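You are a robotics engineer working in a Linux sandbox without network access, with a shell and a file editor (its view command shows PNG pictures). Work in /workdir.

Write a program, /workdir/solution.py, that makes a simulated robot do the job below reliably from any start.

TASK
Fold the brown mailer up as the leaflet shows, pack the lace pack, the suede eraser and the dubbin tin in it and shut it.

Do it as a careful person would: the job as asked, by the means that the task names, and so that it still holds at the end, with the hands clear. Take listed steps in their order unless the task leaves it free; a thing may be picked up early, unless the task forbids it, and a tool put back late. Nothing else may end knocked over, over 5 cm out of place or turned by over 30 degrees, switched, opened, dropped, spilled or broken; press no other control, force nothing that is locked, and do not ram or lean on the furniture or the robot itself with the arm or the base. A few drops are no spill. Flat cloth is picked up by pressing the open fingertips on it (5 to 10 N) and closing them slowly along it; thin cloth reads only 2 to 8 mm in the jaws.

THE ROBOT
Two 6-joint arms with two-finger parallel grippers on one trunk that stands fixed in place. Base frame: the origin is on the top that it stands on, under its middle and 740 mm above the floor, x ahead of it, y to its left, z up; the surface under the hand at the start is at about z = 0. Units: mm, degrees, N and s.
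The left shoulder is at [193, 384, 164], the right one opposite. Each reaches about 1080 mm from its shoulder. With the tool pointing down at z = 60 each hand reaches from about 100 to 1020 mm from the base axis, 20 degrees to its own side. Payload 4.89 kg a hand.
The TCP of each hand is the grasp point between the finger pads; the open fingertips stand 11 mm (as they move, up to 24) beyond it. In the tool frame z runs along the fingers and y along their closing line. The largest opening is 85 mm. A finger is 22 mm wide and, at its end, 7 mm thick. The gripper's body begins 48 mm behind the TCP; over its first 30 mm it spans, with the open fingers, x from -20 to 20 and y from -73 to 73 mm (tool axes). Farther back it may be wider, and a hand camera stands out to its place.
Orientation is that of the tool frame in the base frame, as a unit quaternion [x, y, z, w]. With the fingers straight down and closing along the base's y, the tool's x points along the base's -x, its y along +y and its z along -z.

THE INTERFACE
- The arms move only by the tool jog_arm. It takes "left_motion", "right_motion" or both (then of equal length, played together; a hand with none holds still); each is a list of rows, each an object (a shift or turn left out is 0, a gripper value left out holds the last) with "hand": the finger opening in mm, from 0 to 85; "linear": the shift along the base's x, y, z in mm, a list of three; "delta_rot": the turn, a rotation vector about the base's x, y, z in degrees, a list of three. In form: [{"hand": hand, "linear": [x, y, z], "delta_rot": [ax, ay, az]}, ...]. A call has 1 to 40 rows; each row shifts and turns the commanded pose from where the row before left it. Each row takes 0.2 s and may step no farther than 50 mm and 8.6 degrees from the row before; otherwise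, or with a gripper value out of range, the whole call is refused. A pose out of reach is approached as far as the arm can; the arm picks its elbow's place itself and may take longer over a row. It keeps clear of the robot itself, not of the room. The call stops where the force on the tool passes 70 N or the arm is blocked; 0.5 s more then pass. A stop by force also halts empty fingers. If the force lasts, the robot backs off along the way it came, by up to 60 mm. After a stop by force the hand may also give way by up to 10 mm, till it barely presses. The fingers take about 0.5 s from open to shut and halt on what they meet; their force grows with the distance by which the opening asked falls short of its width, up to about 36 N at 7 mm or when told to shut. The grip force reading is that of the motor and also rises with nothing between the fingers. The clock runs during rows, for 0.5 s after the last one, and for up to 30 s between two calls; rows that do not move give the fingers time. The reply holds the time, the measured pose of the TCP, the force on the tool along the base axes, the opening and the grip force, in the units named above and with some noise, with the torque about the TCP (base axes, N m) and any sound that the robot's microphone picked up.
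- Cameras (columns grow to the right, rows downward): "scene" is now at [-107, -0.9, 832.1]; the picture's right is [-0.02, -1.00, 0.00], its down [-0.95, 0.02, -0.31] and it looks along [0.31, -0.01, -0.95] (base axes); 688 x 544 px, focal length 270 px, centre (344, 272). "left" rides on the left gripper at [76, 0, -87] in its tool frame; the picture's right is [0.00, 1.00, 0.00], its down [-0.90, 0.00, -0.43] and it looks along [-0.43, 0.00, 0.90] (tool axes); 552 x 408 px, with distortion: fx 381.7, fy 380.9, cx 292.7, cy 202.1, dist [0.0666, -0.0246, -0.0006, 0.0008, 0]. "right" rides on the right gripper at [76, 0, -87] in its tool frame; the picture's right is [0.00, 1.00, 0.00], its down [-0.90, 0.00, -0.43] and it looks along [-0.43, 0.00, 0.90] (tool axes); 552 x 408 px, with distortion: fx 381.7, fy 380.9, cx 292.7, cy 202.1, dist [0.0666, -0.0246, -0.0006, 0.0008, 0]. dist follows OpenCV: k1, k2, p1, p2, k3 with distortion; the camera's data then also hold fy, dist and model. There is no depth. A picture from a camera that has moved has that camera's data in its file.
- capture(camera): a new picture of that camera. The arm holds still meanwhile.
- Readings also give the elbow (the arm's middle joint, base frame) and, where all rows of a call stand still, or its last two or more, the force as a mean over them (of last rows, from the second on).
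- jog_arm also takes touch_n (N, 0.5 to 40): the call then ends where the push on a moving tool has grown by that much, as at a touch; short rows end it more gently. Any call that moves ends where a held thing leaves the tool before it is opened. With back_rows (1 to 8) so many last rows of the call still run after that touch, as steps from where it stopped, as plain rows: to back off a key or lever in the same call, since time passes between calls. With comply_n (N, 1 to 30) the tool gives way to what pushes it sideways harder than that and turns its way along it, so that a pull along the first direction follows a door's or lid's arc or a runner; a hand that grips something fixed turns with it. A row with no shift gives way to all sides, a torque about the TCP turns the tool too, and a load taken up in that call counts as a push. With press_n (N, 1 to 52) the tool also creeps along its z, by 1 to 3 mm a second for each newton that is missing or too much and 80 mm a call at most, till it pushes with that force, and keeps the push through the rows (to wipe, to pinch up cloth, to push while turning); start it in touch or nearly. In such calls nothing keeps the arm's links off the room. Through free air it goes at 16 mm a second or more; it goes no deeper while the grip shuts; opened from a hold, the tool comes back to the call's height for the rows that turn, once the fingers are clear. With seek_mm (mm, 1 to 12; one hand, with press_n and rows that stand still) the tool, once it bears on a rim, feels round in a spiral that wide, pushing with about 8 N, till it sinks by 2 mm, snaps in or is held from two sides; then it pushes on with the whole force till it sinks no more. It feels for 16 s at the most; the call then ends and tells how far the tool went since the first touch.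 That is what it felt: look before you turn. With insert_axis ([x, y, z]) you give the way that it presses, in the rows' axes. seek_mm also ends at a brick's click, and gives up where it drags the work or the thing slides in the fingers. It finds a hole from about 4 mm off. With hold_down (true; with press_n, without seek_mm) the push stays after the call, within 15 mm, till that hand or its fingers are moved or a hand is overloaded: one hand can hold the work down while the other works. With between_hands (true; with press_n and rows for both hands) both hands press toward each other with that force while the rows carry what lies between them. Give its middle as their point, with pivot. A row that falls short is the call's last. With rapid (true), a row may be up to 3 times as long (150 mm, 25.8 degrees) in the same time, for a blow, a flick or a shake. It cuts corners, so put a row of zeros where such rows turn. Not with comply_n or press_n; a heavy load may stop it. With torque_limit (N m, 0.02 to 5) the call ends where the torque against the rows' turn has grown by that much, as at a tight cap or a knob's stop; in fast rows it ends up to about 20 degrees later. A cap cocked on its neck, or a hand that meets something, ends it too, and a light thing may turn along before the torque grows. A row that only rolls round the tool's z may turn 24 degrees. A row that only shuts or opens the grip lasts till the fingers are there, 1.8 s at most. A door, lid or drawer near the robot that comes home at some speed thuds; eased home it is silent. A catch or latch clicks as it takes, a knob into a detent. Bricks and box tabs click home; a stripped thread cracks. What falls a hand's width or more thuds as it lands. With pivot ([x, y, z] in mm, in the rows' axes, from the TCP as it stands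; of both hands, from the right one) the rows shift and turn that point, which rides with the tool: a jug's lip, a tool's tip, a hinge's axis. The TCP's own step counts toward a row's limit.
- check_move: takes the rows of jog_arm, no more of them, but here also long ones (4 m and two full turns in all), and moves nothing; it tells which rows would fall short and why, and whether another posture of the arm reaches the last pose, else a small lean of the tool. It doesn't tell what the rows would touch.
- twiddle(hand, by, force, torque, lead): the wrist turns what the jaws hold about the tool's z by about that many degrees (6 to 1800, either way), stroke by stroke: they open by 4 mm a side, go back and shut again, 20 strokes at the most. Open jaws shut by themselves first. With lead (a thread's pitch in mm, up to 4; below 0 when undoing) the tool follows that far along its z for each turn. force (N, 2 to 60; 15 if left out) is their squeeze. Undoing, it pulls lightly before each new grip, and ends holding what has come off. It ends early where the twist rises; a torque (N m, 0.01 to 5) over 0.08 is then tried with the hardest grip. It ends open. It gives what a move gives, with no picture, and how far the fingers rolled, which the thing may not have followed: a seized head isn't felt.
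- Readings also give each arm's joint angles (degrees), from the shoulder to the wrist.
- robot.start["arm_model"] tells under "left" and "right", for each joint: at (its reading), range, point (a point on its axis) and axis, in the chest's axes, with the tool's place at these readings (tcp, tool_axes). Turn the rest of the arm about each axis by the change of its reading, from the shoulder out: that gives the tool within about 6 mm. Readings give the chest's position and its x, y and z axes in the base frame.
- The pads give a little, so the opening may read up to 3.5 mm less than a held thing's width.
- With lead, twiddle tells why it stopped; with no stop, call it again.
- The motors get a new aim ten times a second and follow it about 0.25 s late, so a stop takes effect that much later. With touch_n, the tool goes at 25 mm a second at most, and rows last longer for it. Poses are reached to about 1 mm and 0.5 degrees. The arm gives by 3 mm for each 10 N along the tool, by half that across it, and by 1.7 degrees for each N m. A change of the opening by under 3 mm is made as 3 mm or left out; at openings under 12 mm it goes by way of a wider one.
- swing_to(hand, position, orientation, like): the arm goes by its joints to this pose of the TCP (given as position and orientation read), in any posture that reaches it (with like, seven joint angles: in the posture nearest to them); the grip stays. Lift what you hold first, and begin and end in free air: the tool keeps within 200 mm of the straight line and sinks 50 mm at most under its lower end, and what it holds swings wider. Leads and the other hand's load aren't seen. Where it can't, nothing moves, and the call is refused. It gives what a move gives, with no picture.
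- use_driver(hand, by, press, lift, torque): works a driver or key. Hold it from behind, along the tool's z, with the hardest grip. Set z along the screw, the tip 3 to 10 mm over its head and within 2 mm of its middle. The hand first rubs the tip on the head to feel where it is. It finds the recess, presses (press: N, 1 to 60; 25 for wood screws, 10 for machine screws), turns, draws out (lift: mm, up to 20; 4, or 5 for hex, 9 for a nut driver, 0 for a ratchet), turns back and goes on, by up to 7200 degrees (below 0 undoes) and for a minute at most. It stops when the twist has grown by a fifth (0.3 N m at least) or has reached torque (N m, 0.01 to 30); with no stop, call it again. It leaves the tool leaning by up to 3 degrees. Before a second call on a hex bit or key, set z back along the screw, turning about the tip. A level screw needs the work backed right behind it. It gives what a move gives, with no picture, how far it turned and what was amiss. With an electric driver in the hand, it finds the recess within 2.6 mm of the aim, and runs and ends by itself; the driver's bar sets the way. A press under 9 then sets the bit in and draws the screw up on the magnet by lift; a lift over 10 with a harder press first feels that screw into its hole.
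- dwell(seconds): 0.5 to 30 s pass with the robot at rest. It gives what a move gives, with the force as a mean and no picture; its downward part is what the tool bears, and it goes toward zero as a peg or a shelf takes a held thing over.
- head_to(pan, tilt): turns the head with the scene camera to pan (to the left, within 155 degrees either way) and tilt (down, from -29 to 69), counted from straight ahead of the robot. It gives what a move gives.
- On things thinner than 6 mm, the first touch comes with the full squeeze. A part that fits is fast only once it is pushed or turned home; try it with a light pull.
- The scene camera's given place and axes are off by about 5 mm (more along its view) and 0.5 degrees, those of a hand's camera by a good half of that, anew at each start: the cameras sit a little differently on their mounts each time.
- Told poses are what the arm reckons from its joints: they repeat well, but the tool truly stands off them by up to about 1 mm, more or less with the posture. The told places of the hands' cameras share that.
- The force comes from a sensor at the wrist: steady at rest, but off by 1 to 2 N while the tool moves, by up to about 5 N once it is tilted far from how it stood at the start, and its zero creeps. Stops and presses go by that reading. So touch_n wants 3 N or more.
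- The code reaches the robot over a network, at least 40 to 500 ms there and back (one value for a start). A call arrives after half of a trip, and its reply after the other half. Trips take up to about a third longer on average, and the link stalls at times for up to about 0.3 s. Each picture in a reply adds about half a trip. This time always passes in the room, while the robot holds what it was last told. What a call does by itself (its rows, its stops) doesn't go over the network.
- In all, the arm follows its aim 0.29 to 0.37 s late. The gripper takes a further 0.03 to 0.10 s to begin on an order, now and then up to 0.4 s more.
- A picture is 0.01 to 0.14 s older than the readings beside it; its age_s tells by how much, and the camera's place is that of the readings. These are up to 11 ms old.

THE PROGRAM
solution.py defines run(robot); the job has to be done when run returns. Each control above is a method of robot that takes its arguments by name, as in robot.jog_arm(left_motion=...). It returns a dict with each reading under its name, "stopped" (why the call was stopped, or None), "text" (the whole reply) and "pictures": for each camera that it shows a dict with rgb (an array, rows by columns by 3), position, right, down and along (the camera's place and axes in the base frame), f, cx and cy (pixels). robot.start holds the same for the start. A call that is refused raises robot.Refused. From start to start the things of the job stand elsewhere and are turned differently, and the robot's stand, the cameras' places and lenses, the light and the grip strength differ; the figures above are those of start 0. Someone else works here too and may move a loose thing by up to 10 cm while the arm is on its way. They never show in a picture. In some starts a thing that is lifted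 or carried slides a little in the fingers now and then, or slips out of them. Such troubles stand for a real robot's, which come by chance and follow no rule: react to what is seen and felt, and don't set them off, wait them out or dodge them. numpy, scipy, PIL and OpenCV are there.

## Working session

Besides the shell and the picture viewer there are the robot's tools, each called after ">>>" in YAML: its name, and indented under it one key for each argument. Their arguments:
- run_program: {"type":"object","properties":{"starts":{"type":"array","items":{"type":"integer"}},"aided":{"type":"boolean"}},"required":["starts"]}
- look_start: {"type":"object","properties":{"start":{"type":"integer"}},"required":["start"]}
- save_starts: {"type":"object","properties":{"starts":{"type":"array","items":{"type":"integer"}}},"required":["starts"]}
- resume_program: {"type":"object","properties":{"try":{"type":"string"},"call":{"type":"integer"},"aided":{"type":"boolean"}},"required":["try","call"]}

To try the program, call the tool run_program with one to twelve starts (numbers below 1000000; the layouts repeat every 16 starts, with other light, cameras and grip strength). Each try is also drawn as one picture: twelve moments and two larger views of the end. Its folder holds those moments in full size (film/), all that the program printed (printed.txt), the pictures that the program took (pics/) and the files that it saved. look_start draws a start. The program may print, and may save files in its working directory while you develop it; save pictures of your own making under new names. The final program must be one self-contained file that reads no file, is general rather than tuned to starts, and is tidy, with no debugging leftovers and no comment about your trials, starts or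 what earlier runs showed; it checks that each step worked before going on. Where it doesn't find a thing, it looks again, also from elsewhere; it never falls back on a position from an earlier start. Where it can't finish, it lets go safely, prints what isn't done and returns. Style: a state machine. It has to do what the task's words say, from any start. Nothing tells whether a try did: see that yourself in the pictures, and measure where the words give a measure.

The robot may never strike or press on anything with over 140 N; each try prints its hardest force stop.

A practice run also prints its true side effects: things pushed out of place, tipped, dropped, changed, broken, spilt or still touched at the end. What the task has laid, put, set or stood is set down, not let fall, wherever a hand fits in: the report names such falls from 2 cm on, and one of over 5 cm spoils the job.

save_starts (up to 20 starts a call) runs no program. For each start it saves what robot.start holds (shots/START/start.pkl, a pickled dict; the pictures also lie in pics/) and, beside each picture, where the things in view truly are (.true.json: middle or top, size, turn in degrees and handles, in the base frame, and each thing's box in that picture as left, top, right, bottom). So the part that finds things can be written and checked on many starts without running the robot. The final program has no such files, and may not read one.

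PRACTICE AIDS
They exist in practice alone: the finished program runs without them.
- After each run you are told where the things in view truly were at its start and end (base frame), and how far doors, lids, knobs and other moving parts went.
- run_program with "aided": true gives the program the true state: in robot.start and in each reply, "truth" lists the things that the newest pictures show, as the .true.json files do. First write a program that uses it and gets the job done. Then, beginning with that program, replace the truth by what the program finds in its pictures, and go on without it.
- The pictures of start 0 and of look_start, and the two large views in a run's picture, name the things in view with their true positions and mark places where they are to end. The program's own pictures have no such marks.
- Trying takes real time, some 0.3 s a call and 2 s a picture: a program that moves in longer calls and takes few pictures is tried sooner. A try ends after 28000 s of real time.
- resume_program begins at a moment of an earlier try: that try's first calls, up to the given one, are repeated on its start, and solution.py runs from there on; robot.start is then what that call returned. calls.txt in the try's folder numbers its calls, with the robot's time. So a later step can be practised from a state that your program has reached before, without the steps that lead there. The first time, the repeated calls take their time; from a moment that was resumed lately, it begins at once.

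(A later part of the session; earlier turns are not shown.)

>>> run_program:
  starts: [178,179,180,182,188,189,190,191]
  aided: true

```text
start 178: the program ran to its end; ended at 1223 s after 474 calls; force stops 0; side effects: none; picture: runs/062_start178/film.png
truly, at the start (base frame, mm): brown mailer middle [153.0, -85.0, 2.0], turned -69.0 degrees; lace pack middle [188.0, 237.0, 12.0], turned -96.0 degrees; suede eraser middle [132.0, 241.0, 12.0], turned -91.0 degrees; dubbin tin middle [65.0, 246.0, 13.0], turned -94.0 degrees; door lever middle [664.0, 661.0, 281.0], turned to -0.0 degrees (shut 0.0, open 40.0); mailer leaflet middle [582.0, -55.0, 133.0], turned -81.0 degrees; brown mailer tuck flap middle [396.0, 8.0, 2.0], turned to -0.0 degrees (shut 90.0, open 0.0); brown mailer lid middle [318.0, -22.0, 2.0], turned to -0.0 degrees (shut 90.0, open 0.0); brown mailer right lid wing middle [354.0, -120.0, 2.0], turned to 0.0 degrees (shut 90.0, open 0.0); orange t-shirt middle [351.0, 300.0, 30.0], its own corners (two of the hem, then the upper outer ends) [[274.0, 321.0, 2.0], [340.0, 271.0, 4.0], [339.0, 214.0, 1.0], [296.0, 389.0, 1.0]], the middle of its top edge [450.0, 275.0, 9.0], 18% lying open; brown mailer left back ear middle [197.0, 47.0, 2.0], turned to 0.0 degrees (shut 90.0, open 0.0); door middle [664.0, 950.0, 259.0], turned to 0.0 degrees (shut 0.0, open 100.0); brown mailer left outer wall middle [108.0, 33.0, 2.0], turned to -0.0 degrees (shut 90.0, open 0.0)
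truly, at the end (base frame, mm): orange t-shirt middle [351.0, 300.0, 30.0], its own corners (two of the hem, then the upper outer ends) [[274.0, 321.0, 2.0], [340.0, 271.0, 4.0], [339.0, 214.0, 1.0], [296.0, 389.0, 1.0]], the middle of its top edge [450.0, 275.0, 9.0], 18% lying open; yellow t-shirt middle [317.0, -507.0, 30.0], its own corners (two of the hem, then the upper outer ends) [[283.0, -579.0, 2.0], [343.0, -523.0, 4.0], [399.0, -533.0, 1.0], [220.0, -545.0, 1.0]], the middle of its top edge [359.0, -414.0, 9.0], 18% lying open; brown mailer right wall top middle [326.0, -105.0, 76.0], turned to 91.5 degrees (shut 90.0, open 0.0); brown mailer lid middle [315.0, -21.0, 74.0], turned to 91.5 degrees (shut 90.0, open 0.0); brown mailer right outer wall middle [327.0, -109.0, 39.0], turned to 89.6 degrees (shut 90.0, open 0.0); brown mailer right lid wing middle [328.0, -96.0, 47.0], turned to 90.6 degrees (shut 90.0, open 0.0); goods tray middle [120.0, 244.0, 6.0], turned -93.0 degrees; brown mailer tuck flap middle [266.0, -27.0, 38.0], turned to 88.2 degrees (shut 90.0, open 0.0); brown mailer front wall middle [264.0, -28.0, 39.0], turned to 89.3 degrees (shut 90.0, open 0.0); folded blue t-shirt middle [571.0, -503.0, 31.0], turned -89.0 degrees; folded teal t-shirt middle [579.0, -498.0, 10.0], turned -91.0 degrees; mailer leaflet middle [582.0, -55.0, 133.0], turned -81.0 degrees
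truly, parts that move: door lever turns from 0 (shut) to 40 (open) degrees: -0 at the start, -0 to -0 on the way, -0 at the end; brown mailer tuck flap turns from 90 (shut) to 0 (open) degrees: -0 at the start, -0.8 to 119.1 on the way, 88.2 at the end; brown mailer lid turns from 90 (shut) to 0 (open) degrees: -0 at the start, -16.2 to 91.5 on the way, 91.5 at the end; brown mailer right lid wing turns from 90 (shut) to 0 (open) degrees: 0 at the start, 0 to 172 on the way, 90.6 at the end; brown mailer left back ear turns from 90 (shut) to 0 (open) degrees: 0 at the start, -33.3 to 90 on the way, 89.5 at the end; door turns from 0 (shut) to 100 (open) degrees: 0 at the start, 0 to 0 on the way, 0 at the end; brown mailer left outer wall turns from 90 (shut) to 0 (open) degrees: -0 at the start, -0.2 to 90.3 on the way, 89.6 at the end; brown mailer right outer wall turns from 90 (shut) to 0 (open) degrees: -0 at the start, -0 to 90.3 on the way, 89.6 at the end
[0] ! layout 2 {'to': (165, -150), 'dubbin tin': 0.6}
[38] ! blank now [166.0, -144.0, 2.0] -66.0
[383] Trying to pack the dubbin tin: SABOTAGE, dropped.
[395] Trying to pack the dubbin tin: the dubbin tin is not in sight.
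[469] !   lid z 74.5
[473] !   repeats {'DEV move': 3, 'make room round the mailer': 2, 'pack the dubbin tin': 2}

start 179: the program ran to its end; ended at 1297 s after 550 calls; force stops 1, the hardest at 94 N; side effects: none; picture: runs/062_start179/film.png
truly, at the start (base frame, mm): brown mailer middle [162.0, -84.0, 2.0], turned -58.0 degrees; lace pack middle [153.0, 246.0, 12.0], turned -101.0 degrees; brown mailer inside top [165.0, -82.0, 3.0], turned -58.0 degrees; suede eraser middle [98.0, 255.0, 12.0], turned -96.0 degrees; dubbin tin middle [31.0, 265.0, 13.0], turned -99.0 degrees; mailer leaflet middle [558.0, -74.0, 133.0], turned -95.0 degrees; brown mailer tuck flap middle [383.0, 52.0, 2.0], turned to -0.0 degrees (shut 90.0, open 0.0); brown mailer right lid wing middle [366.0, -81.0, 2.0], turned to 0.0 degrees (shut 90.0, open 0.0); brown mailer lid middle [312.0, 8.0, 2.0], turned to -0.0 degrees (shut 90.0, open 0.0); brown mailer right back ear middle [293.0, -130.0, 2.0], turned to 0.0 degrees (shut 90.0, open 0.0); brown mailer left lid wing middle [256.0, 97.0, 2.0], turned to 0.0 degrees (shut 90.0, open 0.0); brown mailer back wall middle [238.0, -37.0, 2.0], turned to -0.0 degrees (shut 90.0, open 0.0); orange t-shirt middle [351.0, 300.0, 30.0], its own corners (two of the hem, then the upper outer ends) [[274.0, 321.0, 2.0], [340.0, 271.0, 4.0], [339.0, 214.0, 1.0], [296.0, 389.0, 1.0]], the middle of its top edge [450.0, 275.0, 9.0], 18% lying open; brown mailer left back ear middle [180.0, 54.0, 2.0], turned to 0.0 degrees (shut 90.0, open 0.0); brown mailer right outer wall middle [228.0, -191.0, 2.0], turned to -0.0 degrees (shut 90.0, open 0.0); door middle [664.0, 950.0, 259.0], turned to 0.0 degrees (shut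 0.0, open 100.0)
truly, at the end (base frame, mm): orange t-shirt middle [351.0, 300.0, 30.0], its own corners (two of the hem, then the upper outer ends) [[274.0, 321.0, 2.0], [340.0, 271.0, 4.0], [339.0, 214.0, 1.0], [296.0, 389.0, 1.0]], the middle of its top edge [450.0, 275.0, 9.0], 18% lying open; brown mailer left wall top middle [308.0, 64.0, 77.0], turned to 87.4 degrees (shut 90.0, open 0.0); brown mailer left outer wall middle [307.0, 67.0, 39.0], turned to 89.6 degrees (shut 90.0, open 0.0); brown mailer left inner wall middle [308.0, 60.0, 40.0], turned to 92.1 degrees (shut 90.0, open 0.0); yellow t-shirt middle [317.0, -507.0, 30.0], its own corners (two of the hem, then the upper outer ends) [[283.0, -579.0, 2.0], [343.0, -523.0, 4.0], [399.0, -533.0, 1.0], [220.0, -545.0, 1.0]], the middle of its top edge [359.0, -414.0, 9.0], 18% lying open; brown mailer right wall top middle [330.0, -105.0, 76.0], turned to 91.8 degrees (shut 90.0, open 0.0); brown mailer lid middle [319.0, -21.0, 74.0], turned to 91.5 degrees (shut 90.0, open 0.0); brown mailer right outer wall middle [330.0, -108.0, 39.0], turned to 89.6 degrees (shut 90.0, open 0.0); brown mailer right lid wing middle [331.0, -97.0, 47.0], turned to 89.5 degrees (shut 90.0, open 0.0); brown mailer right inner wall middle [329.0, -101.0, 40.0], turned to 87.7 degrees (shut 90.0, open 0.0); brown mailer back wall middle [369.0, -14.0, 39.0], turned to 91.0 degrees (shut 90.0, open 0.0); brown mailer front wall middle [267.0, -27.0, 39.0], turned to 89.3 degrees (shut 90.0, open 0.0); folded blue t-shirt middle [571.0, -503.0, 31.0], turned -89.0 degrees; mailer leaflet middle [558.0, -74.0, 133.0], turned -95.0 degrees; goods tray middle [86.0, 257.0, 6.0], turned -99.0 degrees; folded teal t-shirt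 middle [579.0, -498.0, 10.0], turned -91.0 degrees
truly, parts that move: brown mailer tuck flap turns from 90 (shut) to 0 (open) degrees: -0 at the start, -0.4 to 119.6 on the way, 88.2 at the end; brown mailer right lid wing turns from 90 (shut) to 0 (open) degrees: 0 at the start, 0 to 172 on the way, 89.5 at the end; brown mailer lid turns from 90 (shut) to 0 (open) degrees: -0 at the start, -16.8 to 91.5 on the way, 91.5 at the end; brown mailer right back ear turns from 90 (shut) to 0 (open) degrees: 0 at the start, -29.6 to 162.2 on the way, 89.5 at the end; brown mailer left lid wing turns from 90 (shut) to 0 (open) degrees: 0 at the start, -5.1 to 172 on the way, 89.4 at the end; brown mailer back wall turns from 90 (shut) to 0 (open) degrees: -0 at the start, -0 to 149.7 on the way, 91 at the end; brown mailer left back ear turns from 90 (shut) to 0 (open) degrees: 0 at the start, -29.6 to 90 on the way, 89.5 at the end; brown mailer right outer wall turns from 90 (shut) to 0 (open) degrees: -0 at the start, -0 to 90.3 on the way, 89.6 at the end
[0] ! layout 3 {'to': (160, -147), 'suede eraser': 0.65}
[38] ! blank now [161.0, -142.0, 2.0] -55.0
[261] ! [261] stop: stopped in row 1 (right hand): the force on the tool passed its limit 
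[261] Trying to tuck the right back ear in: a move stopped in row 1 (right hand): the force on the tool passed its limit at 94 N (the readings are from after the stop); the commanded pose is now the measured one.
[405] Trying to pack the suede eraser: SABOTAGE, dropped.
[545] !   lid z 74.0
[549] !   repeats {'DEV move': 3, 'make room round the mailer': 2, 'tuck the right back ear in': 2, 'lock the right wall': 2, 'set the box ready': 2, 'pack the suede eraser': 3}

start 180: the program ran to its end; ended at 1179 s after 475 calls; force stops 0; side effects: none; picture: runs/062_start180/film.png
truly, at the start (base frame, mm): brown mailer middle [137.0, -126.0, 2.0], turned -79.0 degrees; lace pack middle [193.0, 256.0, 12.0], turned -91.0 degrees; brown mailer inside top [141.0, -126.0, 3.0], turned -79.0 degrees; suede eraser middle [137.0, 255.0, 12.0], turned -86.0 degrees; dubbin tin middle [69.0, 255.0, 13.0], turned -89.0 degrees; door lever middle [664.0, 661.0, 281.0], turned to -0.0 degrees (shut 0.0, open 40.0); mailer leaflet middle [600.0, -42.0, 133.0], turned -95.0 degrees; brown mailer tuck flap middle [392.0, -76.0, 2.0], turned to -0.0 degrees (shut 90.0, open 0.0); brown mailer left lid wing middle [289.0, 10.0, 2.0], turned to 0.0 degrees (shut 90.0, open 0.0); brown mailer lid middle [310.0, -92.0, 2.0], turned to -0.0 degrees (shut 90.0, open 0.0); brown mailer right lid wing middle [329.0, -195.0, 2.0], turned to 0.0 degrees (shut 90.0, open 0.0); brown mailer left back ear middle [202.0, -4.0, 2.0], turned to 0.0 degrees (shut 90.0, open 0.0); brown mailer back wall middle [224.0, -109.0, 2.0], turned to -0.0 degrees (shut 90.0, open 0.0); door middle [664.0, 950.0, 259.0], turned to 0.0 degrees (shut 0.0, open 100.0); orange t-shirt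 middle [351.0, 300.0, 30.0], its own corners (two of the hem, then the upper outer ends) [[274.0, 321.0, 2.0], [340.0, 271.0, 4.0], [339.0, 214.0, 1.0], [296.0, 389.0, 1.0]], the middle of its top edge [450.0, 275.0, 9.0], 18% lying open; brown mailer right back ear middle [244.0, -215.0, 2.0], turned to 0.0 degrees (shut 90.0, open 0.0)
truly, at the end (base frame, mm): orange t-shirt middle [351.0, 300.0, 30.0], its own corners (two of the hem, then the upper outer ends) [[274.0, 321.0, 2.0], [340.0, 271.0, 4.0], [339.0, 214.0, 1.0], [296.0, 389.0, 1.0]], the middle of its top edge [450.0, 275.0, 9.0], 18% lying open; brown mailer left wall top middle [311.0, 64.0, 77.0], turned to 88.1 degrees (shut 90.0, open 0.0); brown mailer left outer wall middle [310.0, 68.0, 39.0], turned to 89.6 degrees (shut 90.0, open 0.0); brown mailer left inner wall middle [311.0, 60.0, 40.0], turned to 91.3 degrees (shut 90.0, open 0.0); yellow t-shirt middle [317.0, -507.0, 30.0], its own corners (two of the hem, then the upper outer ends) [[283.0, -579.0, 2.0], [343.0, -523.0, 4.0], [399.0, -533.0, 1.0], [220.0, -545.0, 1.0]], the middle of its top edge [359.0, -414.0, 9.0], 18% lying open; brown mailer right wall top middle [330.0, -105.0, 76.0], turned to 93.0 degrees (shut 90.0, open 0.0); brown mailer lid middle [321.0, -20.0, 74.0], turned to 91.5 degrees (shut 90.0, open 0.0); brown mailer right outer wall middle [331.0, -108.0, 39.0], turned to 89.7 degrees (shut 90.0, open 0.0); brown mailer right lid wing middle [332.0, -97.0, 47.0], turned to 89.2 degrees (shut 90.0, open 0.0); brown mailer right inner wall middle [330.0, -101.0, 40.0], turned to 86.5 degrees (shut 90.0, open 0.0); goods tray middle [125.0, 255.0, 6.0], turned -89.0 degrees; brown mailer tuck flap middle [272.0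, -26.0, 38.0], turned to 88.2 degrees (shut 90.0, open 0.0); brown mailer front wall middle [269.0, -26.0, 39.0], turned to 89.3 degrees (shut 90.0, open 0.0); folded blue t-shirt middle [571.0, -503.0, 31.0], turned -89.0 degrees; folded teal t-shirt middle [579.0, -498.0, 10.0], turned -91.0 degrees; mailer leaflet middle [600.0, -42.0, 133.0], turned -95.0 degrees
truly, parts that move: door lever turns from 0 (shut) to 40 (open) degrees: -0 at the start, -0 to -0 on the way, -0 at the end; brown mailer tuck flap turns from 90 (shut) to 0 (open) degrees: -0 at the start, -0.2 to 118.6 on the way, 88.2 at the end; brown mailer left lid wing turns from 90 (shut) to 0 (open) degrees: 0 at the start, -0.2 to 171.1 on the way, 89.2 at the end; brown mailer lid turns from 90 (shut) to 0 (open) degrees: -0 at the start, -16.4 to 91.5 on the way, 91.5 at the end; brown mailer right lid wing turns from 90 (shut) to 0 (open) degrees: 0 at the start, 0 to 172 on the way, 89.2 at the end; brown mailer left back ear turns from 90 (shut) to 0 (open) degrees: 0 at the start, -30.4 to 90 on the way, 89.5 at the end; brown mailer back wall turns from 90 (shut) to 0 (open) degrees: -0 at the start, -0 to 149.8 on the way, 91 at the end; door turns from 0 (shut) to 100 (open) degrees: 0 at the start, 0 to 0 on the way, 0 at the end
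[0] ! layout 4 {'dubbin tin': 0.75, 'lace pack': 'lift'}
[328] Trying to pack the lace pack: SABOTAGE, dropped.
[396] Trying to pack the dubbin tin: SABOTAGE, dropped.
[470] !   lid z 74.1
[474] !   repeats {'lift the lid off the table': 3, 'make room round the mailer': 2, 'pack the lace pack': 2}

start 182: the program ran to its end; ended at 1254 s after 529 calls; force stops 0; side effects: none; picture: runs/062_start182/film.png
truly, at the start (base frame, mm): brown mailer middle [167.0, -70.0, 2.0], turned -126.0 degrees; lace pack middle [173.0, 254.0, 12.0], turned -86.0 degrees; brown mailer inside top [171.0, -73.0, 3.0], turned -126.0 degrees; suede eraser middle [117.0, 248.0, 12.0], turned -81.0 degrees; dubbin tin middle [50.0, 241.0, 13.0], turned -84.0 degrees; mailer leaflet middle [570.0, -106.0, 133.0], turned -105.0 degrees; brown mailer left inner wall middle [288.0, 98.0, 2.0], turned to 0.0 degrees (shut 90.0, open 0.0); brown mailer left lid wing middle [371.0, -87.0, 2.0], turned to 0.0 degrees (shut 90.0, open 0.0); brown mailer left wall top middle [264.0, 66.0, 2.0], turned to 0.0 degrees (shut 90.0, open 0.0); brown mailer left back ear middle [301.0, -33.0, 2.0], turned to 0.0 degrees (shut 90.0, open 0.0); orange t-shirt middle [351.0, 300.0, 30.0], its own corners (two of the hem, then the upper outer ends) [[274.0, 321.0, 2.0], [340.0, 271.0, 4.0], [339.0, 214.0, 1.0], [296.0, 389.0, 1.0]], the middle of its top edge [450.0, 275.0, 9.0], 18% lying open; brown mailer left outer wall middle [241.0, 32.0, 2.0], turned to -0.0 degrees (shut 90.0, open 0.0); brown mailer lid middle [311.0, -173.0, 2.0], turned to -0.0 degrees (shut 90.0, open 0.0); brown mailer left front ear middle [159.0, 68.0, 2.0], turned to -0.0 degrees (shut 90.0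, open 0.0); brown mailer back wall middle [240.0, -122.0, 2.0], turned to -0.0 degrees (shut 90.0, open 0.0); brown mailer tuck flap middle [379.0, -221.0, 2.0], turned to -0.0 degrees (shut 90.0, open 0.0)
truly, at the end (base frame, mm): orange t-shirt middle [351.0, 300.0, 30.0], its own corners (two of the hem, then the upper outer ends) [[274.0, 321.0, 2.0], [340.0, 271.0, 4.0], [339.0, 214.0, 1.0], [296.0, 389.0, 1.0]], the middle of its top edge [450.0, 275.0, 9.0], 18% lying open; brown mailer left wall top middle [306.0, 65.0, 77.0], turned to 88.5 degrees (shut 90.0, open 0.0); brown mailer left lid wing middle [310.0, 57.0, 47.0], turned to 89.2 degrees (shut 90.0, open 0.0); brown mailer left outer wall middle [306.0, 68.0, 39.0], turned to 89.6 degrees (shut 90.0, open 0.0); brown mailer left inner wall middle [306.0, 61.0, 40.0], turned to 91.0 degrees (shut 90.0, open 0.0); yellow t-shirt middle [317.0, -507.0, 30.0], its own corners (two of the hem, then the upper outer ends) [[283.0, -579.0, 2.0], [344.0, -522.0, 4.0], [400.0, -533.0, 1.0], [220.0, -545.0, 1.0]], the middle of its top edge [359.0, -414.0, 9.0], 18% lying open; brown mailer right wall top middle [328.0, -104.0, 76.0], turned to 91.4 degrees (shut 90.0, open 0.0); brown mailer lid middle [317.0, -20.0, 74.0], turned to 91.5 degrees (shut 90.0, open 0.0); brown mailer right outer wall middle [328.0, -108.0, 39.0], turned to 89.6 degrees (shut 90.0, open 0.0); brown mailer right lid wing middle [329.0, -96.0, 47.0], turned to 89.2 degrees (shut 90.0, open 0.0); brown mailer right inner wall middle [327.0, -100.0, 40.0], turned to 88.0 degrees (shut 90.0, open 0.0); brown mailer back wall middle [367.0, -13.0, 39.0], turned to 91.0 degrees (shut 90.0, open 0.0); brown mailer tuck flap middle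 [268.0, -26.0, 38.0], turned to 88.2 degrees (shut 90.0, open 0.0); brown mailer front wall middle [265.0, -26.0, 39.0], turned to 89.3 degrees (shut 90.0, open 0.0); mailer leaflet middle [570.0, -106.0, 133.0], turned -105.0 degrees; goods tray middle [106.0, 246.0, 6.0], turned -84.0 degrees
truly, parts that move: brown mailer left inner wall turns from 90 (shut) to 0 (open) degrees: 0 at the start, 0 to 109.7 on the way, 91 at the end; brown mailer left lid wing turns from 90 (shut) to 0 (open) degrees: 0 at the start, -3 to 172 on the way, 89.2 at the end; brown mailer left wall top turns from 90 (shut) to 0 (open) degrees: 0 at the start, 0 to 93 on the way, 88.5 at the end; brown mailer left back ear turns from 90 (shut) to 0 (open) degrees: 0 at the start, -31.1 to 90 on the way, 89.5 at the end; brown mailer left outer wall turns from 90 (shut) to 0 (open) degrees: -0 at the start, -0.2 to 90.3 on the way, 89.6 at the end; brown mailer lid turns from 90 (shut) to 0 (open) degrees: -0 at the start, -16.2 to 91.5 on the way, 91.5 at the end; brown mailer left front ear turns from 90 (shut) to 0 (open) degrees: -0 at the start, -39.1 to 172 on the way, 89.5 at the end; brown mailer back wall turns from 90 (shut) to 0 (open) degrees: -0 at the start, -0 to 150.2 on the way, 91 at the end
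[0] ! layout 6 {'to': (128, -115), 'suede eraser': 0.55}
[35] ! blank now [132.0, -111.0, 2.0] -123.0
[375] Trying to pack the suede eraser: SABOTAGE, dropped.
[389] Trying to pack the suede eraser: there is no card between the jaws.
[524] !   lid z 74.4
[528] !   repeats {'DEV move': 3, 'make room round the mailer': 3, 'set the box ready': 2, 'pack the suede eraser': 3}

start 188: the program ran to its end; ended at 1177 s after 494 calls; force stops 1, the hardest at 87 N; side effects: none; picture: runs/062_start188/film.png
truly, at the start (base frame, mm): brown mailer middle [170.0, -10.0, 2.0], turned -122.0 degrees; lace pack middle [164.0, 280.0, 12.0], turned -87.0 degrees; brown mailer inside top [174.0, -12.0, 3.0], turned -122.0 degrees; door lever middle [664.0, 661.0, 281.0], turned to -0.0 degrees (shut 0.0, open 40.0); brown mailer left lid wing middle [374.0, -13.0, 2.0], turned to 0.0 degrees (shut 90.0, open 0.0); brown mailer left back ear middle [301.0, 36.0, 2.0], turned to 0.0 degrees (shut 90.0, open 0.0); mailer leaflet middle [597.0, -64.0, 133.0], turned -84.0 degrees; brown mailer left wall top middle [258.0, 132.0, 2.0], turned to 0.0 degrees (shut 90.0, open 0.0); brown mailer left outer wall middle [236.0, 97.0, 2.0], turned to -0.0 degrees (shut 90.0, open 0.0); brown mailer left inner wall middle [279.0, 166.0, 2.0], turned to 0.0 degrees (shut 90.0, open 0.0); brown mailer lid middle [320.0, -103.0, 2.0], turned to -0.0 degrees (shut 90.0, open 0.0); brown mailer back wall middle [246.0, -57.0, 2.0], turned to -0.0 degrees (shut 90.0, open 0.0); door middle [664.0, 950.0, 259.0], turned to 0.0 degrees (shut 0.0, open 100.0); brown mailer tuck flap middle [391.0, -147.0, 2.0], turned to -0.0 degrees (shut 90.0, open 0.0); orange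 t-shirt middle [351.0, 300.0, 30.0], its own corners (two of the hem, then the upper outer ends) [[274.0, 321.0, 2.0], [340.0, 271.0, 4.0], [339.0, 214.0, 1.0], [296.0, 389.0, 1.0]], the middle of its top edge [450.0, 275.0, 9.0], 18% lying open; brown mailer left front ear middle [152.0, 128.0, 2.0], turned to -0.0 degrees (shut 90.0, open 0.0)
truly, at the end (base frame, mm): orange t-shirt middle [351.0, 300.0, 30.0], its own corners (two of the hem, then the upper outer ends) [[274.0, 321.0, 2.0], [340.0, 271.0, 4.0], [339.0, 214.0, 1.0], [296.0, 389.0, 1.0]], the middle of its top edge [450.0, 275.0, 9.0], 18% lying open; yellow t-shirt middle [317.0, -507.0, 30.0], its own corners (two of the hem, then the upper outer ends) [[283.0, -579.0, 2.0], [343.0, -523.0, 4.0], [399.0, -533.0, 1.0], [220.0, -545.0, 1.0]], the middle of its top edge [359.0, -414.0, 9.0], 18% lying open; brown mailer right wall top middle [323.0, -107.0, 76.0], turned to 90.9 degrees (shut 90.0, open 0.0); brown mailer lid middle [318.0, -22.0, 74.0], turned to 91.5 degrees (shut 90.0, open 0.0); brown mailer right outer wall middle [323.0, -111.0, 39.0], turned to 89.6 degrees (shut 90.0, open 0.0); brown mailer right lid wing middle [325.0, -99.0, 47.0], turned to 89.3 degrees (shut 90.0, open 0.0); brown mailer front wall middle [266.0, -25.0, 39.0], turned to 89.3 degrees (shut 90.0, open 0.0); folded blue t-shirt middle [571.0, -503.0, 31.0], turned -89.0 degrees; goods tray middle [96.0, 274.0, 6.0], turned -85.0 degrees; folded teal t-shirt middle [579.0, -498.0, 10.0], turned -91.0 degrees; mailer leaflet middle [597.0, -64.0, 133.0], turned -84.0 degrees
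truly, parts that move: door lever turns from 0 (shut) to 40 (open) degrees: -0 at the start, -0 to -0 on the way, -0 at the end; brown mailer left lid wing turns from 90 (shut) to 0 (open) degrees: 0 at the start, -4.4 to 172 on the way, 89.2 at the end; brown mailer left back ear turns from 90 (shut) to 0 (open) degrees: 0 at the start, -30.6 to 90 on the way, 89.5 at the end; brown mailer left wall top turns from 90 (shut) to 0 (open) degrees: 0 at the start, 0 to 91.6 on the way, 86.6 at the end; brown mailer left outer wall turns from 90 (shut) to 0 (open) degrees: -0 at the start, -0.2 to 90.3 on the way, 89.6 at the end; brown mailer left inner wall turns from 90 (shut) to 0 (open) degrees: 0 at the start, -0.1 to 108 on the way, 92.9 at the end; brown mailer lid turns from 90 (shut) to 0 (open) degrees: -0 at the start, -15.9 to 91.5 on the way, 91.5 at the end; brown mailer back wall turns from 90 (shut) to 0 (open) degrees: -0 at the start, -0 to 150 on the way, 91 at the end
[0] ! layout 12 {'suede eraser': 0.62}
[259] ! [259] stop: stopped in row 40 (left hand): the force on the tool passed its limit 
[259] Trying to start the right wall: a move stopped in row 40 (left hand): the force on the tool passed its limit at 87 N (the readings are from after the stop); the commanded pose is now the measured one.
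[373] Trying to pack the suede eraser: SABOTAGE, dropped.
[489] !   lid z 74.8
[493] !   repeats {'make room round the mailer': 3, 'lock the right wall': 2, 'pack the suede eraser': 2}

start 189: the program ran to its end; ended at 997 s after 408 calls; force stops 0; side effects: none; picture: runs/062_start189/film.png
truly, at the start (base frame, mm): brown mailer middle [145.0, -105.0, 2.0], turned -70.0 degrees; lace pack middle [195.0, 245.0, 12.0], turned -86.0 degrees; brown mailer inside top [149.0, -104.0, 3.0], turned -70.0 degrees; suede eraser middle [139.0, 240.0, 12.0], turned -81.0 degrees; dubbin tin middle [72.0, 233.0, 13.0], turned -84.0 degrees; door lever middle [664.0, 661.0, 281.0], turned to -0.0 degrees (shut 0.0, open 40.0); mailer leaflet middle [546.0, -118.0, 133.0], turned -82.0 degrees; brown mailer tuck flap middle [389.0, -16.0, 2.0], turned to -0.0 degrees (shut 90.0, open 0.0); brown mailer lid middle [311.0, -45.0, 2.0], turned to -0.0 degrees (shut 90.0, open 0.0); brown mailer right lid wing middle [346.0, -143.0, 2.0], turned to 0.0 degrees (shut 90.0, open 0.0); brown mailer left lid wing middle [273.0, 53.0, 2.0], turned to 0.0 degrees (shut 90.0, open 0.0); brown mailer back wall middle [229.0, -75.0, 2.0], turned to -0.0 degrees (shut 90.0, open 0.0); brown mailer right back ear middle [264.0, -176.0, 2.0], turned to 0.0 degrees (shut 90.0, open 0.0); orange t-shirt middle [351.0, 300.0, 30.0], its own corners (two of the hem, then the upper outer ends) [[274.0, 321.0, 2.0], [340.0, 271.0, 4.0], [339.0, 214.0, 1.0], [296.0, 389.0, 1.0]], the middle of its top edge [450.0, 275.0, 9.0], 18% lying open; brown mailer left back ear middle [190.0, 26.0, 2.0], turned to 0.0 degrees (shut 90.0, open 0.0); door middle [664.0, 950.0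, 259.0], turned to 0.0 degrees (shut 0.0, open 100.0)
truly, at the end (base frame, mm): brown mailer middle [278.0, -85.0, 2.0], turned -93.0 degrees; brown mailer inside top [282.0, -86.0, 3.0], turned -93.0 degrees; suede eraser middle [139.0, 240.0, 12.0], turned -81.0 degrees; dubbin tin middle [72.0, 233.0, 13.0], turned -84.0 degrees; brown mailer right lid wing middle [338.0, -193.0, 125.0], turned to 0.0 degrees (shut 90.0, open 0.0); brown mailer tuck flap middle [351.0, -89.0, 209.0], turned to 0.9 degrees (shut 90.0, open 0.0); orange t-shirt middle [351.0, 300.0, 30.0], its own corners (two of the hem, then the upper outer ends) [[274.0, 321.0, 2.0], [340.0, 271.0, 4.0], [339.0, 214.0, 1.0], [296.0, 389.0, 1.0]], the middle of its top edge [450.0, 275.0, 9.0], 18% lying open; brown mailer left lid wing middle [349.0, 15.0, 125.0], turned to 0.0 degrees (shut 90.0, open 0.0); brown mailer left inner wall middle [289.0, 116.0, 37.0], turned to 0.2 degrees (shut 90.0, open 0.0); brown mailer lid middle [344.0, -89.0, 126.0], turned to 1.4 degrees (shut 90.0, open 0.0); brown mailer right back ear middle [309.0, -183.0, 40.0], turned to 62.6 degrees (shut 90.0, open 0.0); brown mailer right inner wall middle [267.0, -292.0, 2.0], turned to -0.0 degrees (shut 90.0, open 0.0); yellow t-shirt middle [317.0, -507.0, 30.0], its own corners (two of the hem, then the upper outer ends) [[283.0, -579.0, 2.0], [343.0, -523.0, 4.0], [399.0, -533.0, 1.0], [220.0, -545.0, 1.0]], the middle of its top edge [359.0, -414.0, 9.0], 18% lying open; brown mailer right wall top middle [269.0, -252.0, 2.0], turned to -0.0 degrees (shut 90.0, open 0.0); brown mailer left wall top middle [287.0, 78.0, 25.0], turned to 0.5 degrees (shut 90.0, open 0.0); brown mailer right front ear middle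 [242.0, -169.0, 39.0], turned to 88.9 degrees (shut 90.0, open 0.0)
truly, parts that move: door lever turns from 0 (shut) to 40 (open) degrees: -0 at the start, -0 to -0 on the way, -0 at the end; brown mailer tuck flap turns from 90 (shut) to 0 (open) degrees: -0 at the start, -1.3 to 1.8 on the way, 0.9 at the end; brown mailer lid turns from 90 (shut) to 0 (open) degrees: -0 at the start, -0.4 to 9.6 on the way, 1.4 at the end; brown mailer right lid wing turns from 90 (shut) to 0 (open) degrees: 0 at the start, 0 to 0 on the way, 0 at the end; brown mailer left lid wing turns from 90 (shut) to 0 (open) degrees: 0 at the start, 0 to 0 on the way, 0 at the end; brown mailer back wall turns from 90 (shut) to 0 (open) degrees: -0 at the start, -0 to 149.8 on the way, 83.1 at the end; brown mailer right back ear turns from 90 (shut) to 0 (open) degrees: 0 at the start, -30 to 63.2 on the way, 62.6 at the end; brown mailer left back ear turns from 90 (shut) to 0 (open) degrees: 0 at the start, -30 to 61.7 on the way, 58.9 at the end
[0] ! layout 13 {'to': (135, -150), 'dubbin tin': 0.55}
[27] ! blank now [139.0, -145.0, 2.0] -68.0
[407] Stopping: 7 tries to lock the left wall were not enough.
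[407] Not done: lock the left wall, tuck the right back ear in, start the right wall, set the right wall within reach, lock the right wall, set the box ready, pack the lace pack, pack the suede eraser, pack the dubbin tin, set the box ready, fold the left wing, fold the right wing, fold the tuck flap, tuck the lid in, press the lid home.

start 190: the program ran to its end; ended at 1197 s after 477 calls; force stops 0; side effects: none; picture: runs/062_start190/film.png
truly, at the start (base frame, mm): brown mailer middle [147.0, -128.0, 2.0], turned -128.0 degrees; lace pack middle [189.0, 243.0, 12.0], turned -92.0 degrees; brown mailer inside top [150.0, -131.0, 3.0], turned -128.0 degrees; suede eraser middle [133.0, 243.0, 12.0], turned -87.0 degrees; dubbin tin middle [65.0, 243.0, 13.0], turned -90.0 degrees; mailer leaflet middle [569.0, -101.0, 133.0], turned -93.0 degrees; orange t-shirt middle [351.0, 300.0, 30.0], its own corners (two of the hem, then the upper outer ends) [[274.0, 321.0, 2.0], [340.0, 271.0, 4.0], [339.0, 214.0, 1.0], [296.0, 389.0, 1.0]], the middle of its top edge [450.0, 275.0, 9.0], 18% lying open; brown mailer left lid wing middle [350.0, -152.0, 2.0], turned to 0.0 degrees (shut 90.0, open 0.0); brown mailer left back ear middle [282.0, -96.0, 2.0], turned to 0.0 degrees (shut 90.0, open 0.0)
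truly, at the end (base frame, mm): brown mailer middle [316.0, -22.0, 2.0], turned -82.0 degrees; lace pack middle [313.0, 30.0, 11.0], turned -172.0 degrees; brown mailer inside top [320.0, -21.0, 3.0], turned -82.0 degrees; suede eraser middle [333.0, -71.0, 11.0], turned -172.0 degrees; dubbin tin middle [289.0, 45.0, 46.0], turned -173.0 degrees; brown mailer right lid wing middle [384.0, -118.0, 125.0], turned to 0.0 degrees (shut 90.0, open 0.0); yellow t-shirt middle [317.0, -507.0, 30.0], its own corners (two of the hem, then the upper outer ends) [[283.0, -579.0, 2.0], [343.0, -523.0, 4.0], [399.0, -533.0, 1.0], [220.0, -545.0, 1.0]], the middle of its top edge [359.0, -414.0, 9.0], 18% lying open; brown mailer right wall top middle [329.0, -106.0, 76.0], turned to 92.6 degrees (shut 90.0, open 0.0); brown mailer tuck flap middle [369.0, -14.0, 210.0], turned to 1.1 degrees (shut 90.0, open 0.0); brown mailer right outer wall middle [329.0, -109.0, 39.0], turned to 89.6 degrees (shut 90.0, open 0.0); brown mailer right inner wall middle [328.0, -102.0, 40.0], turned to 86.8 degrees (shut 90.0, open 0.0); brown mailer lid middle [369.0, -14.0, 126.0], turned to -0.2 degrees (shut 90.0, open 0.0); mailer leaflet middle [569.0, -101.0, 133.0], turned -93.0 degrees; folded blue t-shirt middle [571.0, -503.0, 31.0], turned -89.0 degrees; folded teal t-shirt middle [579.0, -498.0, 10.0], turned -91.0 degrees; brown mailer front wall middle [265.0, -29.0, 39.0], turned to 90.2 degrees (shut 90.0, open 0.0)
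truly, parts that move: brown mailer left lid wing turns from 90 (shut) to 0 (open) degrees: 0 at the start, 0 to 0 on the way, 0 at the end; brown mailer left back ear turns from 90 (shut) to 0 (open) degrees: 0 at the start, -34 to 90 on the way, 89.4 at the end; brown mailer left outer wall turns from 90 (shut) to 0 (open) degrees: -0 at the start, -0.2 to 90.3 on the way, 89.6 at the end; brown mailer left wall top turns from 90 (shut) to 0 (open) degrees: 0 at the start, 0 to 91.9 on the way, 87.7 at the end; brown mailer back wall turns from 90 (shut) to 0 (open) degrees: -0 at the start, -0 to 150.3 on the way, 89.4 at the end; brown mailer left inner wall turns from 90 (shut) to 0 (open) degrees: 0 at the start, 0 to 109.2 on the way, 91.7 at the end; brown mailer left front ear turns from 90 (shut) to 0 (open) degrees: -0 at the start, -47 to 172 on the way, 89.5 at the end; brown mailer front wall turns from 90 (shut) to 0 (open) degrees: -0 at the start, -0 to 153 on the way, 90.2 at the end
[0] ! layout 14 {'to': (112, -150), 'dubbin tin': 0.5}
[29] ! blank now [118.0, -147.0, 2.0] -126.0
[395] Trying to pack the dubbin tin: SABOTAGE, dropped.
[406] Trying to pack the dubbin tin: the dubbin tin is not in sight.
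[415] Trying to pack the dubbin tin: the dubbin tin is not in sight.
[424] Trying to pack the dubbin tin: the dubbin tin is not in sight.
[435] Trying to pack the dubbin tin: the dubbin tin is not in sight.
[444] Trying to pack the dubbin tin: the dubbin tin is not in sight.
[453] Trying to pack the dubbin tin: the dubbin tin is not in sight.
[464] Trying to pack the dubbin tin: the dubbin tin is not in sight.
[473] Trying to pack the dubbin tin: the dubbin tin is not in sight.
[476] Stopping: 9 tries to pack the dubbin tin were not enough.
[476] Not done: pack the dubbin tin, fold the left wing, fold the right wing, fold the tuck flap, tuck the lid in, press the lid home.

start 191: the program ran to its end; ended at 1387 s after 539 calls; force stops 0; side effects: none; picture: runs/062_start191/film.png
truly, at the start (base frame, mm): brown mailer middle [165.0, -76.0, 2.0], turned -104.0 degrees; lace pack middle [183.0, 271.0, 12.0], turned -88.0 degrees; brown mailer inside top [169.0, -77.0, 3.0], turned -104.0 degrees; suede eraser middle [127.0, 267.0, 12.0], turned -83.0 degrees; dubbin tin middle [59.0, 262.0, 13.0], turned -86.0 degrees; door lever middle [664.0, 661.0, 281.0], turned to -0.0 degrees (shut 0.0, open 40.0); mailer leaflet middle [562.0, -31.0, 133.0], turned -86.0 degrees; brown mailer left lid wing middle [361.0, -18.0, 2.0], turned to 0.0 degrees (shut 90.0, open 0.0); brown mailer left back ear middle [277.0, 7.0, 2.0], turned to 0.0 degrees (shut 90.0, open 0.0); brown mailer left wall top middle [207.0, 86.0, 2.0], turned to 0.0 degrees (shut 90.0, open 0.0); brown mailer left inner wall middle [216.0, 124.0, 2.0], turned to 0.0 degrees (shut 90.0, open 0.0); brown mailer lid middle [336.0, -120.0, 2.0], turned to -0.0 degrees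 (shut 90.0, open 0.0); brown mailer left outer wall middle [196.0, 46.0, 2.0], turned to -0.0 degrees (shut 90.0, open 0.0); brown mailer tuck flap middle [417.0, -140.0, 2.0], turned to -0.0 degrees (shut 90.0, open 0.0); brown mailer back wall middle [252.0, -98.0, 2.0], turned to -0.0 degrees (shut 90.0, open 0.0); orange t-shirt middle [351.0, 300.0, 30.0], its own corners (two of the hem, then the upper outer ends) [[274.0, 321.0, 2.0], [340.0, 271.0, 4.0], [339.0, 214.0, 1.0], [296.0, 389.0, 1.0]], the middle of its top edge [450.0, 275.0, 9.0], 18% lying open
truly, at the end (base frame, mm): orange t-shirt middle [351.0, 300.0, 30.0], its own corners (two of the hem, then the upper outer ends) [[274.0, 321.0, 2.0], [340.0, 271.0, 4.0], [339.0, 214.0, 1.0], [296.0, 389.0, 1.0]], the middle of its top edge [450.0, 275.0, 9.0], 18% lying open; brown mailer left wall top middle [304.0, 65.0, 77.0], turned to 90.2 degrees (shut 90.0, open 0.0); brown mailer left lid wing middle [308.0, 58.0, 47.0], turned to 89.7 degrees (shut 90.0, open 0.0); brown mailer left outer wall middle [304.0, 69.0, 39.0], turned to 89.6 degrees (shut 90.0, open 0.0); yellow t-shirt middle [312.0, -506.0, 29.0], its own corners (two of the hem, then the upper outer ends) [[282.0, -579.0, 2.0], [342.0, -523.0, 4.0], [399.0, -533.0, 1.0], [220.0, -545.0, 1.0]], the middle of its top edge [359.0, -414.0, 9.0], 17% lying open; brown mailer right wall top middle [327.0, -104.0, 77.0], turned to 88.5 degrees (shut 90.0, open 0.0); brown mailer lid middle [316.0, -19.0, 74.0], turned to 91.5 degrees (shut 90.0, open 0.0); brown mailer right outer wall middle [328.0, -107.0, 39.0], turned to 89.6 degrees (shut 90.0, open 0.0); brown mailer right lid wing middle [329.0, -95.0, 47.0], turned to 90.1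 degrees (shut 90.0, open 0.0); brown mailer right inner wall middle [327.0, -100.0, 40.0], turned to 90.9 degrees (shut 90.0, open 0.0); brown mailer back wall middle [366.0, -12.0, 39.0], turned to 91.0 degrees (shut 90.0, open 0.0); goods tray middle [116.0, 266.0, 6.0], turned -86.0 degrees; brown mailer tuck flap middle [267.0, -26.0, 38.0], turned to 88.2 degrees (shut 90.0, open 0.0); brown mailer front wall middle [264.0, -26.0, 39.0], turned to 89.3 degrees (shut 90.0, open 0.0); folded blue t-shirt middle [571.0, -503.0, 31.0], turned -89.0 degrees; mailer leaflet middle [562.0, -31.0, 133.0], turned -86.0 degrees
truly, parts that move: door lever turns from 0 (shut) to 40 (open) degrees: -0 at the start, -0 to -0 on the way, -0 at the end; brown mailer left lid wing turns from 90 (shut) to 0 (open) degrees: 0 at the start, -2.1 to 172 on the way, 89.7 at the end; brown mailer left back ear turns from 90 (shut) to 0 (open) degrees: 0 at the start, -33.9 to 90 on the way, 89.5 at the end; brown mailer left wall top turns from 90 (shut) to 0 (open) degrees: 0 at the start, 0 to 93.7 on the way, 90.2 at the end; brown mailer left inner wall turns from 90 (shut) to 0 (open) degrees: 0 at the start, 0 to 110.4 on the way, 89.2 at the end; brown mailer lid turns from 90 (shut) to 0 (open) degrees: -0 at the start, -15.9 to 91.5 on the way, 91.5 at the end; brown mailer left outer wall turns from 90 (shut) to 0 (open) degrees: -0 at the start, -0.2 to 90.3 on the way, 89.6 at the end; brown mailer tuck flap turns from 90 (shut) to 0 (open) degrees: -0 at the start, -0.5 to 118.4 on the way, 88.2 at the end
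[0] ! layout 15 {'lace pack': 0.58, 'dubbin tin': 'lift'}
[319] Trying to pack the lace pack: SABOTAGE, dropped.
[334] Trying to pack the lace pack: the lace pack has been moved.
[350] Trying to pack the lace pack: the lace pack has been moved.
[364] Trying to pack the lace pack: the lace pack has been moved.
[426] Trying to pack the dubbin tin: SABOTAGE, dropped.
[534] !   lid z 73.8
[538] !   repeats {'make room round the mailer': 3, 'set the box ready': 2, 'pack the lace pack': 5, 'pack the dubbin tin': 2}
```

```bash
cd /workdir; tail -32 runs/062_start189/log.txt | cut -c1-170; echo; grep -A6 -B4 "^! \[261" runs/062_start179/log.txt | cut -c1-170; echo;  grep -A6 -B4 "^! \[259" runs/062_start188/log.txt | cut -c1-170; grep -h "start the left" runs/06[01]*/log.txt | sed -E 's/.*(LOW=[0-9\/]+).*/\1/' | tr '\n' ' '
```

```text
[40] 84s find again: (137,-144,-68) e[-2.4  0.6  0.5] ag0.86
    mount [-1.26, 0.19, -1.77, -0.03, 0.2, 0.1] /workdir/runs/062_start189
  [57] stop: stopped in row 3 (right hand): the held thing left the tool; the comma
[61] 141s lift the lid off the table: (135,-143,-68) e[-1.4  0.  -0.5] ag0.82 BW=39/38
[68] 162s make room round the mailer: (209,-112,-67) e[-2.1  0.3 -0.1] ag0.92 BW=35/34
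[80] 194s make room round the mailer: (214,-117,-85) e[-1.9  0.8 -0.4] ag0.87
[100] 247s fold the back wall: (214,-112,-86) e[-0.9  0.8 -0.3] ag0.84 BW=83/82 LBE=-13/-12 RBE=-12/-12
[110] 269s move the mailer out: (272,-82,-72) e[-1.3  0.8  0.2] ag0.87
[134] 326s raise the front wall: (275,-83,-74) e[-1.6  0.9  0.3] ag0.83 FW=25/25
[153] 369s fold the front wall: (276,-77,-74) e[-1.3  1.   0.4] ag0.88 FW=85/85 LFE=-15/-15 RFE=-15/-15
[177] 428s fold the right ears in: (294,-85,-93) e[-0.6  1.2 -0. ] ag0.66 BW=77/76 RBE=64/63 RFE=89/89
[197] 480s fold the left ears in: (294,-86,-93) e[-0.8  0.8  0.1] ag0.85 LBE=64/62 LFE=90/89
[206] 506s start the left wall: (295,-85,-93) e[-1.4  1.3 -0.2] ag0.89 BW=70/69 LOW=22
    doubled {-1} locked set()
[231] 568s lock the left wall: (294,-85,-94) e[-1.8  0.6  0.5] ag0.89 BW=84/84 LOW=11 LWT=-24 LIW=43
[242] 596s start the left wall: (294,-84,-93) e[-1.1  1.2 -0.2] ag0.88 BW=70/69 LOW=22 LIW=42/0
    doubled {-1} locked set()
[267] 655s lock the left wall: (290,-84,-94) e[-1.1  0.7  0.3] ag0.90 BW=84/84 LOW=12 LWT=-17 LIW=37/0
[277] 682s start the left wall: (294,-84,-93) e[-1.7  1.6 -0.3] ag0.86 BW=70/69 LOW=22
    doubled {-1} locked set()
[301] 739s lock the left wall: (291,-85,-93) e[-0.9  0.6 -0.2] ag0.92 BW=84/83 LOW=14 LWT=-22
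    doubled {-1} locked set()
[325] 795s lock the left wall: (285,-86,-93) e[-0.8  0.5 -0.3] ag0.93 LWT=-27 LIW=41/0
    doubled {-1} locked set()
[349] 852s lock the left wall: (280,-86,-93) e[-1.   0.8 -0.3] ag0.91 LBE=64/58 LWT=-9 LIW=29
[358] 879s start the left wall: (294,-84,-93) e[-1.3  0.5 -0. ] ag0.90 BW=70/69 LOW=20
    doubled {-1} locked set()
[383] 938s lock the left wall: (285,-84,-93) e[-1.2  0.9 -0.3] ag0.93 BW=84/83 LOW=15 LWT=-23 LIW=40/0
    doubled {-1} locked set()
[407] 994s lock the left wall: (277,-84,-93) e[-0.9  0.6 -0.2] ag0.92 LWT=-16 LIW=35/0
Stopping: 7 tries to lock the left wall were not enough.
Not done: lock the left wall, tuck the right back ear in, start the right wall, set the right wall within reach, lock the right wall, set the box ready, pack the lace pac

[224] 546s start the left wall: (296,-85,-93) e[ 1.1  0.  -0.1] ag0.92 BW=70/69 LOW=22
  [239] heard: click
    doubled {-1} locked {-1}
[252] 614s lock the left wall: (288,-82,-94) e[ 0.8  1.5 -0.5] ag0.96
! [261] stop: stopped in row 1 (right hand): the force on the tool passed its limit 
Trying to tuck the right back ear in: a move stopped in row 1 (right hand): the force on the tool passed its limit at 94 N (the readings are from after the stop); the com
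[269] 647s tuck the right back ear in: (294,0,-85) e[1.3 2.  0.1] ag0.92
[285] 687s tuck the right back ear in: (292,11,-85) e[ 1.4  1.8 -0.3] ag0.91 RBE=84
[296] 716s start the right wall: (292,8,-85) e[ 1.7  1.3 -0.5] ag0.91 ROW=21
    doubled {1, -1} locked {-1}
[325] 785s lock the right wall: (293,8,-86) e[2.  0.9 0.1] ag0.88 ROW=49 RWT=62/54 RIW=51/63

  [224] heard: click
    doubled {-1} locked {-1}
[237] 591s lock the left wall: (290,-84,-93) e[-0.7  2.7 -0. ] ag0.98
[254] 634s tuck the right back ear in: (291,10,-86) e[-0.2  2.1 -0.5] ag0.95 RBE=84
! [259] stop: stopped in row 40 (left hand): the force on the tool passed its limit 
Trying to start the right wall: a move stopped in row 40 (left hand): the force on the tool passed its limit at 87 N (the readings are from after the stop); the commanded
  [260] stop: stopped in row 3 (left hand): the held thing left the tool; the comman
[265] 661s start the right wall: (291,14,-84) e[ 0.2  2.7 -0.6] ag0.95 ROW=20
  [271] stop: stopped in row 14 (right hand): the held thing left the tool; the comm
    doubled {1, -1} locked {-1}
[294] 730s lock the right wall: (291,14,-83) e[ 0.5  2.3 -0.5] ag0.96 ROW=89 RWT=54/70 RIW=52/109
LOW=23 LOW=23 LOW=23 LOW=22 LOW=21 LOW=22 LOW=22 LOW=24 LOW=24 LOW=23 LOW=23 LOW=24 LOW=23 LOW=23 LOW=24 LOW=22 LOW=23 LOW=22 LOW=23 LOW=24 LOW=22 LOW=23 LOW=22 LOW=24 
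```

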